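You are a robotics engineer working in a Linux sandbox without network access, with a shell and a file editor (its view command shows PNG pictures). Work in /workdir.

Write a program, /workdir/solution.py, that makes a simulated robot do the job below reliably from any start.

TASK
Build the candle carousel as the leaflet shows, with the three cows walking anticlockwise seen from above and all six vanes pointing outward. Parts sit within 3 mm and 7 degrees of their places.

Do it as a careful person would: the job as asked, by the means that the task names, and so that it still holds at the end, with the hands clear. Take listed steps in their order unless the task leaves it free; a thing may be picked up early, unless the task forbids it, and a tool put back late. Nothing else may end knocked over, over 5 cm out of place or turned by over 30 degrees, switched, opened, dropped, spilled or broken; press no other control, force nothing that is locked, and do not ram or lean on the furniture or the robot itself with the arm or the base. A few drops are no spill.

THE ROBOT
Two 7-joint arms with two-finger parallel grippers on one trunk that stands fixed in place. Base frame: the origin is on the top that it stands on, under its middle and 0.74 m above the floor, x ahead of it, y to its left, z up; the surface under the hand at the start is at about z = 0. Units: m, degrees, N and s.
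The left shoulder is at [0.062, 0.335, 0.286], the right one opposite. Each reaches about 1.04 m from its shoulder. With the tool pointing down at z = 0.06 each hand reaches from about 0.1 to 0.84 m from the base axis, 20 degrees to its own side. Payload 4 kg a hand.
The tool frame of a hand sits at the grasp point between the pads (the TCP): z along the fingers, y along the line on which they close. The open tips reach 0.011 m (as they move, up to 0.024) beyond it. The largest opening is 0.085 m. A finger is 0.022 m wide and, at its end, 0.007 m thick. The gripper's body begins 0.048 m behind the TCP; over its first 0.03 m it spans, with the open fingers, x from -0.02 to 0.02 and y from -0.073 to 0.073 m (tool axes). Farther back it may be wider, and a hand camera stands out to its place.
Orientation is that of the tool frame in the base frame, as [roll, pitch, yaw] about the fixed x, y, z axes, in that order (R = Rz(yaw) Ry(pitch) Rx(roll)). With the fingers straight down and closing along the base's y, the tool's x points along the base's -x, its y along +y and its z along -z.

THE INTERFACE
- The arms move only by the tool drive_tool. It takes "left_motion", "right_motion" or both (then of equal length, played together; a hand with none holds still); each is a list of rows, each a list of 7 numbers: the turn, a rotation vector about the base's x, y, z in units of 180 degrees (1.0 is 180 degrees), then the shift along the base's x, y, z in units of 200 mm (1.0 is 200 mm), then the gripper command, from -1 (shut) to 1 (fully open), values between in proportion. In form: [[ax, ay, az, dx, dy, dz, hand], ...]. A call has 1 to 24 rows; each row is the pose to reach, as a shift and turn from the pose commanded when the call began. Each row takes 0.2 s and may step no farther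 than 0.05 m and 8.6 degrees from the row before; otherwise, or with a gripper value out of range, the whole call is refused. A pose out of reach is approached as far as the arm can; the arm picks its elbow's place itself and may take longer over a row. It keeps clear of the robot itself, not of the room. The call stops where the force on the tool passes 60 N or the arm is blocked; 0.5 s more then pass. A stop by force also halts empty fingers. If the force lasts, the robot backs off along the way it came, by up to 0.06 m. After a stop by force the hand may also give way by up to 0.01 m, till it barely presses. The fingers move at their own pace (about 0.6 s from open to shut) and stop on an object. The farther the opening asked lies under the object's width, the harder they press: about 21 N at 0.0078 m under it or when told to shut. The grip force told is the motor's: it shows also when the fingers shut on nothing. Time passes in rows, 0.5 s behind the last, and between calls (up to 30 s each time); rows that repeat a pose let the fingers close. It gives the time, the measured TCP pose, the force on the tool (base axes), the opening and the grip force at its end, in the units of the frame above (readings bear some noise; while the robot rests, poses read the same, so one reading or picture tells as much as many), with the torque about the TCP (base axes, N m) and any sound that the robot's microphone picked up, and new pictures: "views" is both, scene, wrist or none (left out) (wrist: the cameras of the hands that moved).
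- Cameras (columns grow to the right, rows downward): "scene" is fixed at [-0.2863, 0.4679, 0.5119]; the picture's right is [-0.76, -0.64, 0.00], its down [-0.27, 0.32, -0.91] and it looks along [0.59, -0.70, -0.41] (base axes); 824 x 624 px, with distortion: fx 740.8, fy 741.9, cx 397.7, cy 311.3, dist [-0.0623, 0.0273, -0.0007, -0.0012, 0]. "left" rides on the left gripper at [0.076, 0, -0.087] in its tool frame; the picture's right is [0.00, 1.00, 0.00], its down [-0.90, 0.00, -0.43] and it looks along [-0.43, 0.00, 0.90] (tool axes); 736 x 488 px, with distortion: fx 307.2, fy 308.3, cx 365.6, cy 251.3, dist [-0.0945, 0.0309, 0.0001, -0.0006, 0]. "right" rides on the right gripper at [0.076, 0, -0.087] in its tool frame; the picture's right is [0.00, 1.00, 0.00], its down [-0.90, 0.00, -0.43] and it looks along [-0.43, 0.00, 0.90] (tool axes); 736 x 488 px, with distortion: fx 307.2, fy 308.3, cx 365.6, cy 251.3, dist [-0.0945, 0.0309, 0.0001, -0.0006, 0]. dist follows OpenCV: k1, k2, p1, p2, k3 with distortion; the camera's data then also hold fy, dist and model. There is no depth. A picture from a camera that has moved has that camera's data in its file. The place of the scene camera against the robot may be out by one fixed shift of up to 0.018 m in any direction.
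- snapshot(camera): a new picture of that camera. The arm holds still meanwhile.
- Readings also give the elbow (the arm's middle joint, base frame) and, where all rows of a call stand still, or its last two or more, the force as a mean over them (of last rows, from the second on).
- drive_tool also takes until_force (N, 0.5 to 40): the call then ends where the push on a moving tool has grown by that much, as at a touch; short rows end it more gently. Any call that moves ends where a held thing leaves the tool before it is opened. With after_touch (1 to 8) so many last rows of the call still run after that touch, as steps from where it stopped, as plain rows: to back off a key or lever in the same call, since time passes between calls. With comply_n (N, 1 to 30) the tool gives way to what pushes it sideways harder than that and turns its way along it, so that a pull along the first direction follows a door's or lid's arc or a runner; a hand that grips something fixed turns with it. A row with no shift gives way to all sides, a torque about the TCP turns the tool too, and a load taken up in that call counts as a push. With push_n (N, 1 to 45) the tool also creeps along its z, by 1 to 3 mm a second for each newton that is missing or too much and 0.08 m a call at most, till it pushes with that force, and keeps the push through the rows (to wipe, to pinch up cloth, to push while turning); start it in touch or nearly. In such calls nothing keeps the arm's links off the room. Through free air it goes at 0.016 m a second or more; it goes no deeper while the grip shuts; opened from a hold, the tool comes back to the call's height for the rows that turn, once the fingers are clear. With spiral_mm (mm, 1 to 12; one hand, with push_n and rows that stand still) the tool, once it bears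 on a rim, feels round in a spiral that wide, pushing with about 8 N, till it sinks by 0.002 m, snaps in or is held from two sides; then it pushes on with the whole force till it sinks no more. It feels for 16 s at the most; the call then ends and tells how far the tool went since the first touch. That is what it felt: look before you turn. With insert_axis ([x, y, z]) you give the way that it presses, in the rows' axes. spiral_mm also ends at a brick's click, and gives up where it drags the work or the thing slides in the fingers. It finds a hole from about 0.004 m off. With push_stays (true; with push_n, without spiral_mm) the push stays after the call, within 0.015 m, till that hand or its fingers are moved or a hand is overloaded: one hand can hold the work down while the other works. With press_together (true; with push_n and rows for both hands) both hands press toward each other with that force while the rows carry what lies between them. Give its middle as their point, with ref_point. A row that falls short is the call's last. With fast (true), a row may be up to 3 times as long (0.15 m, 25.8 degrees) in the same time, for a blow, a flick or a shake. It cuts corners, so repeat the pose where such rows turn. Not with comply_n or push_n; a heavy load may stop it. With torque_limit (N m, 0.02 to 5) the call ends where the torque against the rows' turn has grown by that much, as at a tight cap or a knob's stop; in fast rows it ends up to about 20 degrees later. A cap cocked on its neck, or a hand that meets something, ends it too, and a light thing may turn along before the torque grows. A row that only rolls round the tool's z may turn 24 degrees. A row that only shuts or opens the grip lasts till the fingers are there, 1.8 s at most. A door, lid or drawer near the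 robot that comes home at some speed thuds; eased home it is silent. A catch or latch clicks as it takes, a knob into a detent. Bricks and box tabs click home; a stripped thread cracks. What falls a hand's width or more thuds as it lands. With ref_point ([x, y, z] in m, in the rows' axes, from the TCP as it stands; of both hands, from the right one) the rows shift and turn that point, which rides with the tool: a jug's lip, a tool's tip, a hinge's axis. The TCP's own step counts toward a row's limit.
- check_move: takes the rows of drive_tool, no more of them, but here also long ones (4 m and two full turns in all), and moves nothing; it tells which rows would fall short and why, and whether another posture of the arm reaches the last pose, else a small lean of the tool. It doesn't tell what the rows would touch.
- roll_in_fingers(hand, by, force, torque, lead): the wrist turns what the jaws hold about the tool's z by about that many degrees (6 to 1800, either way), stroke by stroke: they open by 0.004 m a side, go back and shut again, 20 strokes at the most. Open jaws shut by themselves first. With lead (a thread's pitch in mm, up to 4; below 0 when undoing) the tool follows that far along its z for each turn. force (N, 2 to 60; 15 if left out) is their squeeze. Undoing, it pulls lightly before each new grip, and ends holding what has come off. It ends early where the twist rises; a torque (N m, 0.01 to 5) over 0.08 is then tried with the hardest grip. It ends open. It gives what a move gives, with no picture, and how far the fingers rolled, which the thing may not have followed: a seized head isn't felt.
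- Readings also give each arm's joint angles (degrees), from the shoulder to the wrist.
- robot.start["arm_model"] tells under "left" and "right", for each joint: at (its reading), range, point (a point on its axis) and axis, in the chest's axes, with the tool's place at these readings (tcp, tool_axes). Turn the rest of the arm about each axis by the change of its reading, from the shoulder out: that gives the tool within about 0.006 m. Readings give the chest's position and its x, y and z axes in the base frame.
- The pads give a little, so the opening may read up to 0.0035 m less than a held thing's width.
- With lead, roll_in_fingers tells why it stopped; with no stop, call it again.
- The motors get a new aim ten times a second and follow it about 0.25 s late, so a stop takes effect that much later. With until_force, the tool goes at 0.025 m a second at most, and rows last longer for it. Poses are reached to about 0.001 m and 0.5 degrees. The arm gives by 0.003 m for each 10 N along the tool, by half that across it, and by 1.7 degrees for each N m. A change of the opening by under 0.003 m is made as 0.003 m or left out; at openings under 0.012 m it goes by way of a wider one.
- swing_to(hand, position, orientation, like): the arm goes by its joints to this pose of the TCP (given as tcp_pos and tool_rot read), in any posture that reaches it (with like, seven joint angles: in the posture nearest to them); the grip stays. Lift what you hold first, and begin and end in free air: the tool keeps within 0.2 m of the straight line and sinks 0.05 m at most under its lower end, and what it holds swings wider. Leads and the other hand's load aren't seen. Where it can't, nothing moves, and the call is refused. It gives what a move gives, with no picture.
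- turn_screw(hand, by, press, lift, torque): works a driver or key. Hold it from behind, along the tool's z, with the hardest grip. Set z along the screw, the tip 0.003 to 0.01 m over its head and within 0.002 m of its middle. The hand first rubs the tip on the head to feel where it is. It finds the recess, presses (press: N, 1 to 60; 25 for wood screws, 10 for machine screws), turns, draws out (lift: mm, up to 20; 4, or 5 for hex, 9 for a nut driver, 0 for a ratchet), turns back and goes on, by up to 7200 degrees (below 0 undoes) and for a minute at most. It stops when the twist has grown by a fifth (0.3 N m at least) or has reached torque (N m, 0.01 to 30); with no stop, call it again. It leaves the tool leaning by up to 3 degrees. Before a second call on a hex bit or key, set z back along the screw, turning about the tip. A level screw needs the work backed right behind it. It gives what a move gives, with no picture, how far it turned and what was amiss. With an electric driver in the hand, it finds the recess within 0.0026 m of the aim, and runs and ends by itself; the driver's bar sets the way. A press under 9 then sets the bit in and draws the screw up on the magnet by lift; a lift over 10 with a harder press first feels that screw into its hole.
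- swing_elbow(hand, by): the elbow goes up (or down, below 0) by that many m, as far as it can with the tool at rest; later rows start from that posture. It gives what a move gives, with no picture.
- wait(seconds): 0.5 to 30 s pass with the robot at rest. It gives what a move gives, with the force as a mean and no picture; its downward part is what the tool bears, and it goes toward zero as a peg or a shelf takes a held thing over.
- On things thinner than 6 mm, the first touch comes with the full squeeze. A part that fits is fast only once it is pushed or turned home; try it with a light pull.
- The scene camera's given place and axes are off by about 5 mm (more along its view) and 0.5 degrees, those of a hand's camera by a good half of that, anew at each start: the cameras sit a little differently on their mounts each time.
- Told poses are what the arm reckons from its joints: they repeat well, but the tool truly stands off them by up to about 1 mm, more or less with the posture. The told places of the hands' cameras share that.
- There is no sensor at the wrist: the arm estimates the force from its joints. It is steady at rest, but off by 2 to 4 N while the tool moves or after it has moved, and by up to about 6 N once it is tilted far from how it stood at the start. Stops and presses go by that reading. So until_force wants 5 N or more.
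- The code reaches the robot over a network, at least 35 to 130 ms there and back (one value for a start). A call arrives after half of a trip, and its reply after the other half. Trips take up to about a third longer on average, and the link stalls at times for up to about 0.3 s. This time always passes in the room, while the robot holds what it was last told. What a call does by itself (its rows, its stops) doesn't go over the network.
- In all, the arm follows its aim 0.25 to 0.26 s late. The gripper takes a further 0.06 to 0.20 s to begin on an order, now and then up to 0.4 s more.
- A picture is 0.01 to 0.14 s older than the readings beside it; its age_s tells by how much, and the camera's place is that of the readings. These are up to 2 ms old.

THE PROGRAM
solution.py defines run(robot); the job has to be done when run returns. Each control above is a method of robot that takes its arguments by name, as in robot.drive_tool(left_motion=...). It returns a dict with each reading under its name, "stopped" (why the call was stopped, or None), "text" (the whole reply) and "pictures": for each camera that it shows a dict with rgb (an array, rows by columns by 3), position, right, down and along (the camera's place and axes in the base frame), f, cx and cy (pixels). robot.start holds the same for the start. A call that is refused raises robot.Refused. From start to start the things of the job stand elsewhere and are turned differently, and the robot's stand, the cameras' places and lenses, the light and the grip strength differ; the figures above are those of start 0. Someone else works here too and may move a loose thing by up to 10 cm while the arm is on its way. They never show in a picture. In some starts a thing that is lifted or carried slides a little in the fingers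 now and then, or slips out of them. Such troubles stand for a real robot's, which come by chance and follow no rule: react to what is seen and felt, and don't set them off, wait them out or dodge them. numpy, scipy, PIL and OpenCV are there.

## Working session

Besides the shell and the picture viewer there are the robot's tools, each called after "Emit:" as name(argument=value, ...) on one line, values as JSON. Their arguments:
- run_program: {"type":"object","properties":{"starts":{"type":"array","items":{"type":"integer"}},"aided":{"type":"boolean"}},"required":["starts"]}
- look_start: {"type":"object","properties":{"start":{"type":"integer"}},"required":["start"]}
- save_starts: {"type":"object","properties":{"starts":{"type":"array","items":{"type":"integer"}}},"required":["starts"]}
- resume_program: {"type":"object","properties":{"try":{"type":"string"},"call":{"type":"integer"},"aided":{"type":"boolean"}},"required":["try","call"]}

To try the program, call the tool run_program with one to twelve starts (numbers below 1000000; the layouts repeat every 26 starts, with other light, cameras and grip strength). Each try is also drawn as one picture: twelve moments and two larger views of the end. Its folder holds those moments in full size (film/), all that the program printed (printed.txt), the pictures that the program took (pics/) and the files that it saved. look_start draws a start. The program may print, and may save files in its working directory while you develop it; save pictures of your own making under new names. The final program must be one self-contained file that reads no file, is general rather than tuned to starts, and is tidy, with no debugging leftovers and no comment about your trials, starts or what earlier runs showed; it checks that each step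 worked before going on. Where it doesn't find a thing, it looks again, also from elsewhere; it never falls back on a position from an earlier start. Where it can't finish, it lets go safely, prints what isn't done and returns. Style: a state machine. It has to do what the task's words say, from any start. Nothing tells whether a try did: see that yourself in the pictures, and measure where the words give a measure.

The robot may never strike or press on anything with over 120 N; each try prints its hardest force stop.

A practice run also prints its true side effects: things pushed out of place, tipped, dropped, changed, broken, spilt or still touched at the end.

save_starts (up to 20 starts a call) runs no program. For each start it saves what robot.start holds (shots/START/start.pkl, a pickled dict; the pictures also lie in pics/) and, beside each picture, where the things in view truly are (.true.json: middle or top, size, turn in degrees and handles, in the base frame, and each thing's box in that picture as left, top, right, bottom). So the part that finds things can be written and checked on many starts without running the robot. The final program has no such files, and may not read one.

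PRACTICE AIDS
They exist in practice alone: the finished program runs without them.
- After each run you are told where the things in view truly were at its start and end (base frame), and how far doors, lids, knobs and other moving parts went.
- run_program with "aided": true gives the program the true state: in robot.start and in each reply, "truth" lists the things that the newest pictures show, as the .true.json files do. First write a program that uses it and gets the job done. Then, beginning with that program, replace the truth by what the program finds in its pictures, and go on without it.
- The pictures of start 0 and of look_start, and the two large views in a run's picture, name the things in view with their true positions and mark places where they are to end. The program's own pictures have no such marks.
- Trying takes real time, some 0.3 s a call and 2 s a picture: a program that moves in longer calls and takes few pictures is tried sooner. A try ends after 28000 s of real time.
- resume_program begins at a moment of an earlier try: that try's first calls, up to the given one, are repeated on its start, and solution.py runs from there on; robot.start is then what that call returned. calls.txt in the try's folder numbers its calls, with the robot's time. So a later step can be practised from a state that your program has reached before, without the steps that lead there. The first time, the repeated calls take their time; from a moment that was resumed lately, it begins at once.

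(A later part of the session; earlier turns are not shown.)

```bash
cd /workdir && ls && wc -l src/*.py dev/*.py
```

```text
dev
pics
runs
shots
solution.py
src
start0
tmp
   113 src/a_geometry.py
   133 src/b_solids.py
   144 src/c_shapes.py
    94 src/d_parts.py
   190 src/e_vision.py
   177 src/f_colour.py
   193 src/f_find.py
    91 src/g_kinematics.py
   214 src/h_arm.py
    57 src/i_scene.py
   132 src/j_grasps.py
    37 dev/base0.py
     4 dev/build.py
    14 dev/crop.py
    31 dev/dims.py
    57 dev/dimshapes.py
    17 dev/draw.py
    25 dev/fake.py
    18 dev/gmm.py
    22 dev/label.py
     9 dev/label2.py
    29 dev/lib.py
    12 dev/mont.py
   143 dev/old_grasps.py
    32 dev/t_find.py
    42 dev/x_close.py
    25 dev/x_survey.py
  2055 total
```

```bash
cd /workdir && cat src/a_geometry.py src/b_solids.py src/c_shapes.py
```

```text
import functools
import itertools
import math

import cv2
import numpy as np
from scipy import ndimage
from scipy.optimize import least_squares
from scipy.spatial import ConvexHull, cKDTree
from scipy.spatial.transform import Rotation

MM = 0.001
X, Y, Z = np.eye(3)


# ------------------------------------------------------------------ rigid motions

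def unit(v):
    v = np.asarray(v, float)
    return v / np.maximum(np.linalg.norm(v, axis=-1, keepdims=True), 1e-12)


def norm(v):
    return np.linalg.norm(v, axis=-1)


def pose(rotation=None, position=(0, 0, 0)):
    out = np.eye(4)
    if rotation is not None:
        out[:3, :3] = rotation
    out[:3, 3] = position
    return out


def shift(position):
    return pose(None, position)


def turn(axis, degrees):
    return pose(Rotation.from_rotvec(unit(axis) * math.radians(degrees)).as_matrix())


def twist(step):
    """The motion made of a rotation vector and a shift."""
    return pose(cv2.Rodrigues(np.array(step[:3], float))[0], step[3:6])


def twists(steps):
    out = np.tile(np.eye(4), (len(steps), 1, 1))
    out[:, :3, :3], out[:, :3, 3] = Rotation.from_rotvec(steps[:, :3]).as_matrix(), steps[:, 3:]
    return out


def about(point, motion):
    """The motion carried out about a point instead of the origin."""
    return shift(point) @ motion @ shift(-np.asarray(point))


def frame(z, x, position=(0, 0, 0)):
    """The pose with this z axis and an x axis as near to the given one as can be."""
    z = unit(z)
    x = unit(x - z * np.dot(x, z))
    return pose(np.stack([x, np.cross(z, x), z], 1), position)


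def inverse(t):
    return pose(t[:3, :3].T, -t[:3, :3].T @ t[:3, 3])


def apply(t, points):
    return np.asarray(points) @ t[:3, :3].T + t[:3, 3]


def rotation_vector(t):
    return Rotation.from_matrix(t[..., :3, :3]).as_rotvec()


def angle_between(a, b):
    return math.degrees(math.acos(np.clip(np.dot(unit(a), unit(b)), -1, 1)))


def difference(a, b):
    """Distance and angle in degrees between two poses."""
    return norm(a[:3, 3] - b[:3, 3]), math.degrees(norm(rotation_vector(a @ inverse(b))))


def between(a, b, share):
    step = rotation_vector(b @ inverse(a)) * share
    return pose(cv2.Rodrigues(step)[0] @ a[:3, :3], a[:3, 3] + share * (b[:3, 3] - a[:3, 3]))


def heading(direction):
    return math.degrees(math.atan2(direction[1], direction[0]))


def level(degrees):
    return np.array([math.cos(math.radians(degrees)), math.sin(math.radians(degrees)), 0.0])


def upright(position, degrees=0.0):
    return shift(position) @ turn(Z, degrees)


def align(a, b):
    """The smallest turn that takes direction a to direction b."""
    axis = np.cross(unit(a), unit(b))
    if norm(axis) < 1e-9:
        return np.eye(4) if np.dot(a, b) > 0 else turn(np.cross(a, [0.3, 0.5, 0.8]), 180)
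    return turn(axis, angle_between(a, b))


def wrapped(angle, period=360.0):
    return (angle + period / 2) % period - period / 2


# ------------------------------------------------------------------ solids and clearances

class Solids:
    """A set of rounded boxes; it can stand for spheres and capsules too."""

    def __init__(self, poses=(), halves=(), radii=()):
        self.poses = np.reshape(poses, (-1, 4, 4))
        self.halves = np.reshape(halves, (-1, 3))
        self.radii = np.reshape(radii, -1)

    def __add__(self, other):
        return join([self, other])

    def __len__(self):
        return len(self.radii)

    def at(self, t):
        return Solids(t @ self.poses, self.halves, self.radii)

    def grown(self, margin):
        return Solids(self.poses, self.halves, self.radii + margin)

    def only(self, chosen):
        return Solids(self.poses[chosen], self.halves[chosen], self.radii[chosen])


def join(sets):
    sets = list(sets) or [Solids()]
    return Solids(*(np.concatenate([getattr(s, name) for s in sets]) for name in ("poses", "halves", "radii")))


def block(low, high, radius=0.0):
    low, high = np.array(low, float), np.array(high, float)
    return Solids(shift((low + high) / 2), np.abs(high - low) / 2, radius)


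def rod(a, b, radius, across=(0.0, 0.0)):
    """A capsule from a to b; with across, a bar of these half widths, the first along x."""
    a, b = np.array(a, float), np.array(b, float)
    side = X if abs(unit(b - a)[0]) < 0.9 else Y
    return Solids(frame(b - a, side, (a + b) / 2), (*across, norm(b - a) / 2), radius)


def disc(apothem, low, high, sides=12, phase=0.0):
    half = apothem * math.tan(math.pi / sides)
    slab = block((-apothem, -half, low), (apothem, half, high))
    return join(slab.at(turn(Z, phase + 360 * k / sides)) for k in range(sides // 2))


def pair_gaps(pose_a, half_a, pose_b, half_b):
    """The widest separation of two boxes over their likely separating axes, pair by pair."""
    r = pose_a[:, :3, :3].transpose(0, 2, 1) @ pose_b[:, :3, :3]
    d = np.einsum("nji,nj->ni", pose_a[:, :3, :3], pose_b[:, :3, 3] - pose_a[:, :3, 3])
    on_b = d
    for _ in range(3):
        on_a = np.clip(on_b, -half_a, half_a)
        on_b = d + np.einsum("nij,nj->ni", r, np.clip(np.einsum("nji,nj->ni", r, on_a - d), -half_b, half_b))
    sides = r.transpose(0, 2, 1)
    crossed = np.cross(np.eye(3)[None, :, None], sides[:, None]).reshape(-1, 9, 3)
    axes = np.concatenate([np.broadcast_to(np.eye(3), sides.shape), sides, crossed, (on_b - on_a)[:, None]], 1)
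    length = norm(axes)
    gaps = np.abs(axes @ d[..., None]) - np.abs(axes) @ half_a[..., None] - np.abs(axes @ r) @ half_b[..., None]
    return np.where(length > 1e-6, gaps[..., 0] / np.maximum(length, 1e-6), -1.0).max(1)


def gaps_of(poses, solids, world, cap):
    """For n placings of all the solids (n, solids, 4, 4), the least gap to the world, up to cap."""
    least = np.full(len(poses), float(cap))
    if not len(world) or not len(poses):
        return least
    size = (np.abs(poses[..., :3, :3]) @ solids.halves[..., None])[..., 0] + solids.radii[:, None] + cap
    world_size = (np.abs(world.poses[:, :3, :3]) @ world.halves[..., None])[..., 0] + world.radii[:, None]
    low, high = poses[..., :3, 3] - size, poses[..., :3, 3] + size
    world_low, world_high = world.poses[:, :3, 3] - world_size, world.poses[:, :3, 3] + world_size
    g, w = np.nonzero(((low.min(0)[:, None] < world_high) & (high.max(0)[:, None] > world_low)).all(2))
    n, k = np.nonzero(((low[:, g] < world_high[w]) & (high[:, g] > world_low[w])).all(2))
    for i in range(0, len(n), 20000):
        a, b, c = n[i:i + 20000], g[k[i:i + 20000]], w[k[i:i + 20000]]
        gaps = pair_gaps(poses[a, b], solids.halves[b], world.poses[c], world.halves[c])
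        np.minimum.at(least, a, gaps - solids.radii[b] - world.radii[c])
    return least


def clearance(solids, places, world, cap=0.02):
    """The least gap between the world and the solids at each of these places, up to cap."""
    places = np.reshape(places, (-1, 4, 4))
    return gaps_of(places[:, None] @ solids.poses, solids, world, cap)


OPEN = 0.085
CAMERA = shift((0.076, 0, -0.087)) @ turn(Y, -25.55) @ turn(Z, 90)


def tip_reach(opening):
    """How far the finger tips stand beyond the TCP; they swing on links as they open."""
    return math.sqrt(0.0575 ** 2 - (opening / 2 - 0.0057) ** 2) - 0.033


def pad_solids(opening):
    h, tip = opening / 2, tip_reach(opening)
    pad = block((-0.011, h, tip - 0.0375), (0.011, h + 0.0075, tip))
    return pad + pad.at(turn(Z, 180))


def finger_solids(opening):
    h, tip = opening / 2, tip_reach(opening)
    crank = (0, 0.055 + 0.17 * h, -0.064 - 0.55 * h)
    finger = join([block((-0.0195, h + 0.001, tip - 0.058), (0.0195, h + 0.016, tip - 0.0375)),
                   rod((0, h + 0.009, tip - 0.042), (0, h + 0.026, tip - 0.051), 0.006, (0.009, 0.001)),
                   rod((0, h + 0.026, tip - 0.051), crank, 0.007, (0.012, 0.001)),
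                   rod((0, 0.013, -0.078), (0, h + 0.008, tip - 0.048), 0.006, (0.014, 0.0)),
                   rod((0, 0.03, -0.084), crank, 0.008, (0.008, 0.001))])
    return pad_solids(opening) + finger + finger.at(turn(Z, 180))


PALM = join([rod((0, 0, -0.108), (0, 0, -0.27), 0.043),
             block((-0.02, -0.036, -0.1), (0.02, 0.036, -0.066), 0.003),
             block((-0.047, -0.018, -0.124), (-0.03, 0.018, -0.082), 0.002),
             block((-0.013, -0.013, -0.027), (0.013, 0.013, 0.0), 0.002).at(CAMERA),
             rod((0.03, 0, -0.124), (0.075, 0, -0.102), 0.008),
             block((0.03, -0.036, -0.158), (0.062, 0.036, -0.152), 0.011)])


@functools.lru_cache(64)
def hand_solids(opening):
    return finger_solids(opening) + PALM


TABLE = block((-1, -2, -0.2), (2, 2, 0))
TRUNK = join([disc(0.052, 0, 0.085, 8), block((-0.125, -0.027, 0.08), (0.078, 0.027, 0.118)),
              rod((0, 0, 0.1), (-0.2, 0, 0.72), 0.028), rod((-0.2, 0, 0.72), (-0.1, 0, 0.86), 0.08)])


# ------------------------------------------------------------------ shapes as the cameras see them

TOP, LIGHT, DARK, BROWN, RED, HIDE, GREEN, WHITE = range(8)


def polygon(apothem, sides, centre=(0, 0), phase=0.0):
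    """The corners of a regular polygon with a flat toward the phase angle."""
    a = np.radians(phase) + (np.arange(sides) + 0.5) * 2 * np.pi / sides
    return np.array(centre) + np.stack([np.cos(a), np.sin(a)], 1) * apothem / math.cos(math.pi / sides)


def circle(radius, sides=24, centre=(0, 0)):
    return polygon(radius * (1 - (math.pi / sides) ** 2 / 6), sides, centre)


def oblong(half_x, half_y, corner=0.0):
    signs = np.array([(1, 1), (-1, 1), (-1, -1), (1, -1)])
    if not corner:
        return signs * [half_x, half_y]
    a = np.radians(90 * np.arange(4)[:, None] + np.linspace(0, 90, 5))
    return (signs[:, None] * [half_x - corner, half_y - corner] + corner * np.stack([np.cos(a), np.sin(a)], 2)).reshape(-1, 2)


def flat(outline, z):
    """An outline in millimetres as points in metres at a height."""
    return MM * np.column_stack([outline, np.full(len(outline), z)])


def prism(outline, low, high):
    return np.vstack([flat(outline, low), flat(outline, high)])


def cuboid(x0, x1, y0, y1, z0, z1):
    return MM * np.array(list(itertools.product((x0, x1), (y0, y1), (z0, z1))), float)


def lathe(*profile):
    return np.vstack([flat(circle(radius), z) for radius, z in profile])


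def sideways(profile, half):
    """A profile drawn in the x-z plane, given a thickness along y."""
    return prism(np.array(profile, float), -half, half)[:, [0, 2, 1]]


class Hulls:
    """Convex bodies given by their face planes, to find what they hide."""

    def __init__(self, planes, counts):
        self.planes, self.counts = planes, np.asarray(counts, int)
        self.starts = np.cumsum(self.counts) - self.counts

    @classmethod
    def around(cls, solids):
        normals = np.concatenate([solids.poses[:, :3, :3], -solids.poses[:, :3, :3]], 2).transpose(0, 2, 1)
        reach = np.tile(solids.halves + solids.radii[:, None], 2) + np.einsum("nkj,nj->nk", normals, solids.poses[:, :3, 3])
        return cls(np.concatenate([normals, -reach[..., None]], 2).reshape(-1, 4), [6] * len(solids))

    def hold(self, points):
        return (np.maximum.reduceat(self.planes[:, :3] @ points.T + self.planes[:, 3:], self.starts) < 0).any(0)

    def hide(self, points, eyes, margin):
        """Which points have a body, grown by the margin, between them and the eye."""
        if not len(self.counts) or not len(points):
            return np.zeros(len(points), bool)
        normals, offsets = self.planes[:, :3].astype("f4"), (self.planes[:, 3:] - margin).astype("f4")
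        here = normals @ points.T.astype("f4") + offsets
        drop = here - (normals @ np.atleast_2d(eyes).T.astype("f4") + offsets)
        crossing = here / np.where(np.abs(drop) < 1e-9, np.float32(1e-9), drop)
        enter = np.maximum.reduceat(np.where(drop > -1e-9, crossing, 0), self.starts)
        leave = np.minimum.reduceat(np.where(drop > -1e-9, 1, crossing), self.starts)
        return (np.maximum(enter, 0) < np.minimum(leave, 1)).any(0)


class Shape:
    """A thing made of convex coloured pieces, with the outlines of holes and spots on its faces."""

    def __init__(self, pieces, marks=()):
        self.colours, self.pieces = (list(column) for column in zip(*pieces))
        self.points = np.vstack(self.pieces + list(marks))
        self.middle = (self.points.min(0) + self.points.max(0)) / 2
        self.radius = norm(self.points - self.middle).max()
        edges, sides, planes, triangles, first = [], [], [], [], 0
        for colour, points in pieces:
            hull = ConvexHull(points)
            normals = hull.equations[:, :3]
            for face, corners in enumerate(hull.simplices):
                triangles.append((points[corners], normals[face], colour))
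                for k, other in enumerate(hull.neighbors[face]):
                    if other > face and normals[face] @ normals[other] < 1 - 1e-7:
                        edges.append(first + np.delete(corners, k))
                        sides.append(normals[[face, other]])
            planes.append(hull.equations[np.unique(hull.equations.round(6) + 0.0, axis=0, return_index=True)[1]])
            first += len(points)
        self.sharp = [a @ b < 0.75 for a, b in sides] + [True] * sum(map(len, marks))
        for points in marks:
            normal = unit(np.cross(points[1] - points[0], points[2] - points[1]))
            edges += [(first + k, first + (k + 1) % len(points)) for k in range(len(points))]
            sides += [(normal, normal)] * len(points)
            first += len(points)
        self.hulls = Hulls(np.vstack(planes), [len(p) for p in planes])
        edges, sides, step = np.array(edges), np.array(sides), 0.2 * MM
        middles = self.points[edges].mean(1)
        seam = np.zeros(len(edges), bool)
        for a, b in (sides.transpose(1, 0, 2), sides.transpose(1, 0, 2)[::-1]):
            onward = middles + 2 * step * unit(b - a * (a * b).sum(1, keepdims=True))
            seam |= self.hulls.hold(onward - step * a) & ~self.hulls.hold(onward + step * a) & ((a * b).sum(1) < 0.5)
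        self.edges, self.sides, self.sharp = edges[~seam], sides[~seam], np.array(self.sharp)[~seam]
        self.triangles = [np.array(column) for column in zip(*triangles)]

    def outline(self, eye, spacing):
        """Points on the edges that face the eye, as (edge, share of the way along it)."""
        ends = self.points[self.edges]
        sight = unit(eye - ends.mean(1))
        facing = np.einsum("nkj,nj->nk", self.sides, sight)
        shown = np.flatnonzero((facing.max(1) > 0) & ((facing.min(1) <= 0) | self.sharp & (facing.min(1) > 0.12)))
        run = np.cumsum(norm(np.cross(ends[shown, 1] - ends[shown, 0], sight[shown])))
        steps = np.arange(spacing / 2, run[-1], spacing)
        k = np.searchsorted(run, steps)
        return shown[k], 1 - (run[k] - steps) / np.diff(run, prepend=0)[k]

    def patches(self):
        """The outer surface in evenly spread patches: middles, normals, areas, colours and sides they show to."""
        corners, normals, colours = self.triangles
        areas = norm(np.cross(corners[:, 1] - corners[:, 0], corners[:, 2] - corners[:, 0])) / 2
        random, count = np.random.default_rng(0), 8000
        face = np.searchsorted(np.cumsum(areas), (np.arange(count) + 0.5) * areas.sum() / count)
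        points = np.einsum("nk,nkj->nj", random.dirichlet((1, 1, 1), count), corners[face])
        outer = ~self.hulls.hold(points + 0.1 * MM * normals[face])
        points, normals, colours = points[outer], normals[face][outer], colours[face][outer]
        traits = np.column_stack([points / self.radius, 0.25 * normals, colours])
        middles = traits[np.linspace(0, len(traits) - 1, 150).astype(int)]
        for _ in range(8):
            member = np.unique(cKDTree(middles).query(traits)[1], return_inverse=True)[1]
            sizes = np.bincount(member)
            middles = np.stack([np.bincount(member, trait) for trait in traits.T], 1) / sizes[:, None]
        nearest = cKDTree(traits).query(middles)[1]
        points, normals = points[nearest], normals[nearest]
        eyes = unit(np.array(list(itertools.product(range(-3, 4), repeat=3))) + 1e-3)
        shown = [~self.hulls.hide(points + 0.2 * MM * normals, eye, 0) | (normals @ eye < 0) for eye in eyes]
        return points, normals, sizes * areas.sum() / count, colours[nearest], np.array(shown, "f4")
```

```bash
cd /workdir && cat src/d_parts.py
```

```text
# ------------------------------------------------------------------ the parts of the kit and the things round it

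class Kind:
    """What a part looks like and what room it takes, in its own frame, which has z up when it is built in.
    Twins are turns after which it looks much the same."""

    def __init__(self, name, pieces, marks=(), solids=None, symmetry=1, twins=()):
        self.name, self.shape, self.symmetry, self.twins = name, Shape(pieces, marks), symmetry, twins
        self.solids = solids or join(block(points.min(0), points.max(0)) for _, points in pieces)


class Thing:
    def __init__(self, kind, place):
        self.kind, self.shape, self.place = kind, kind.shape, place

    @property
    def middle(self):
        return apply(self.place, self.shape.middle)

    def solids(self):
        return self.kind.solids.at(self.place)


def spot(x, z, length, height):
    return sideways(circle(1, 12) * [length, height] + [x, z], 6)


def hole(half, sides, x, y, z, phase=0):
    return flat(polygon(half, sides, (x, y), phase), z)


def column(radius, low, high):
    return disc(radius * MM, low * MM, high * MM, 8)


BASE_TOP, SOCKET_RADIUS = 18, 69
BASE = Kind("base", [(DARK, prism(polygon(83, 12), 0, BASE_TOP))],
            [hole(3.25, 8, 0, 0, BASE_TOP)]
            + [mark for r in (SOCKET_RADIUS, -SOCKET_RADIUS) for mark in (
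                hole(5.15, 8, r, 0, BASE_TOP), hole(7.5, 8, 0, r, BASE_TOP), flat(circle(12.5, 24, (0, r)), BASE_TOP + 0.3))],
            disc(83 * MM, 0, BASE_TOP * MM), 2)

PLATTER_TOP, SPINDLE_TOP, SLOT_RADIUS = 9.5, 142, 31
PLATTER = Kind("platter", [(LIGHT, prism(circle(49.85, 48), 0, PLATTER_TOP)),
                           (LIGHT, lathe((4, PLATTER_TOP), (4, SPINDLE_TOP - 0.7), (3.3, SPINDLE_TOP)))],
               [apply(turn(Z, a), flat(oblong(3.3, 7.3) + [SLOT_RADIUS, 0], PLATTER_TOP)) for a in (0, 120, 240)],
               disc(49.5 * MM, 0, PLATTER_TOP * MM) + column(4, -16, SPINDLE_TOP), 3)

COW = Kind("cow", [(HIDE, sideways([(-18.7, 12.3), (10.4, 12.3), (10.4, 28), (-16.7, 28), (-18.7, 26)], 5.75)),
                   (HIDE, sideways([(10.4, 18), (17.7, 19.5), (19.8, 27.3), (16.5, 30.2), (10.4, 28)], 5.75)),
                   (WHITE, sideways([(19.8, 27.3), (23.4, 22.7), (21.2, 18.3), (17.7, 19.5)], 6)),
                   (HIDE, sideways([(-18.3, 2.8), (-14.8, 2.8), (-13.8, 12.3), (-18.7, 12.3)], 5.75)),
                   (HIDE, sideways([(5.6, 2.8), (9.2, 2.8), (10.4, 12.3), (4.6, 12.3)], 5.75)),
                   (GREEN, cuboid(-20.8, 14.2, -6.9, 6.9, 0, 2.8)), (GREEN, cuboid(-7, 7, -3, 3, -9, 0)),
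                   (WHITE, spot(-9.7, 20.8, 5.2, 3.9)), (WHITE, spot(2.3, 18.5, 3.8, 3.4))],
           twins=[about(-2 * MM * X, turn(Z, 180))])

PILLAR_SHOULDER = 115
PILLAR = Kind("pillar", [(LIGHT, lathe(*profile)) for profile in (
    ((9, 0), (9, 7), (6.5, 10)), ((6.5, 12), (8.45, 16), (6.5, 20)), ((7, 10), (7, 105)), ((6.5, 95), (8.45, 99), (6.5, 103)),
    ((6.5, 104.5), (9, 107), (9, PILLAR_SHOULDER)), ((4.9, PILLAR_SHOULDER), (4.9, 125), (3.9, 126)),
    ((3.9, -11), (4.9, -10), (4.9, 0)))],
    solids=column(4.9, -11, 126) + column(7, 20, 95) + column(9, 0, 20) + column(9, 95, PILLAR_SHOULDER), symmetry=0)

CANDLE = Kind("candle", [(RED, lathe((7, -12), (7, 49.5), (6.4, 52), (4.8, 54), (2, 54.6)))], solids=column(7, -12, 56), symmetry=0)

CROSSBAR = Kind("crossbar", [(DARK, prism(oblong(82, 12, 5.3), 0, 12))],
                [hole(4.95, 8, 0, 0, 12), hole(5.6, 8, SOCKET_RADIUS, 0, 12), hole(5.6, 8, -SOCKET_RADIUS, 0, 12)], symmetry=2)

HUB_TOP, VANE_RADIUS = 25, 19
HUB = Kind("hub", [(RED, prism(polygon(27, 6), 0, HUB_TOP))],
           [apply(turn(Z, a), hole(3.2, 4, VANE_RADIUS, 0, HUB_TOP)) for a in range(0, 360, 60)], disc(27 * MM, 0, HUB_TOP * MM, 6), 6,
           [about(HUB_TOP / 2 * MM * Z, turn(X, 180))])

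BLADE = shift((0, 0, 10.2 * MM)) @ turn(X, 28)
VANE = Kind("vane", [(LIGHT, cuboid(-4.9, 33.5, -4.8, 4.8, 0, 12.4)), (LIGHT, cuboid(-3, 3, -3, 3, -8.6, 0)),
                     (LIGHT, apply(BLADE, prism(np.array([(22, 8), (63.9, 18), (71.8, 12), (71.8, -12), (63.9, -18), (22, -8)]), -0.95, 0.95)))],
            solids=join([block((-0.0049, -0.0048, 0), (0.0335, 0.0048, 0.0124)), block((-0.003, -0.003, -0.0086), (0.003, 0.003, 0))]
                        + [block((x0 * MM, -w * MM, -MM), (x1 * MM, w * MM, MM)).at(BLADE)
                           for x0, x1, w in ((22, 71.8, 9.5), (32, 71.8, 12), (43, 69, 15), (54, 66, 17.5))]),
            twins=[about(9 * MM * Z, turn(X, 180)), about(7 * MM * Z, turn(X, 180))])

TRAY_TOP = 23.7
RACK = Kind("vane rack", [(BROWN, prism(oblong(32, 178, 6.5), 0, TRAY_TOP))], symmetry=2)
CANDLE_TRAY = Kind("candle tray", [(BROWN, prism(oblong(62.6, 60, 6.5), 0, TRAY_TOP))], symmetry=2)
PILLAR_TRAY = Kind("pillar tray", [(BROWN, prism(oblong(50, 23, 6.5), 0, TRAY_TOP))], symmetry=2)
STAND = Kind("platter stand", [(BROWN, prism(oblong(35, 35, 6.5), 0, TRAY_TOP))], [hole(3.25, 8, 0, 0, TRAY_TOP)], symmetry=4)
FRAME = Kind("lantern frame", [(BROWN, apply(turn(Z, a), cuboid(24, 56.5, -56.5, 24, 0, 11.8))) for a in range(0, 360, 90)], symmetry=4)
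PANE_RACK = Kind("pane rack", [(BROWN, prism(oblong(100, 45, 6.5), 0, 27))], symmetry=2, solids=join([
    block((-0.1, -0.045, 0), (0.1, 0.045, 0.027)), block((-0.085, -0.04, 0), (0.085, 0.05, 0.135)), block((-0.2, 0.05, 0), (0.2, 0.5, 0.2))]))
LEAFLET = Kind("leaflet", [(WHITE, sideways([(0, 0), (160, 277), (160, 0)], 208))],
               solids=block((0, -0.21, -0.01), (0.12, 0.21, 0.325)).at(turn(Y, 30)))
```

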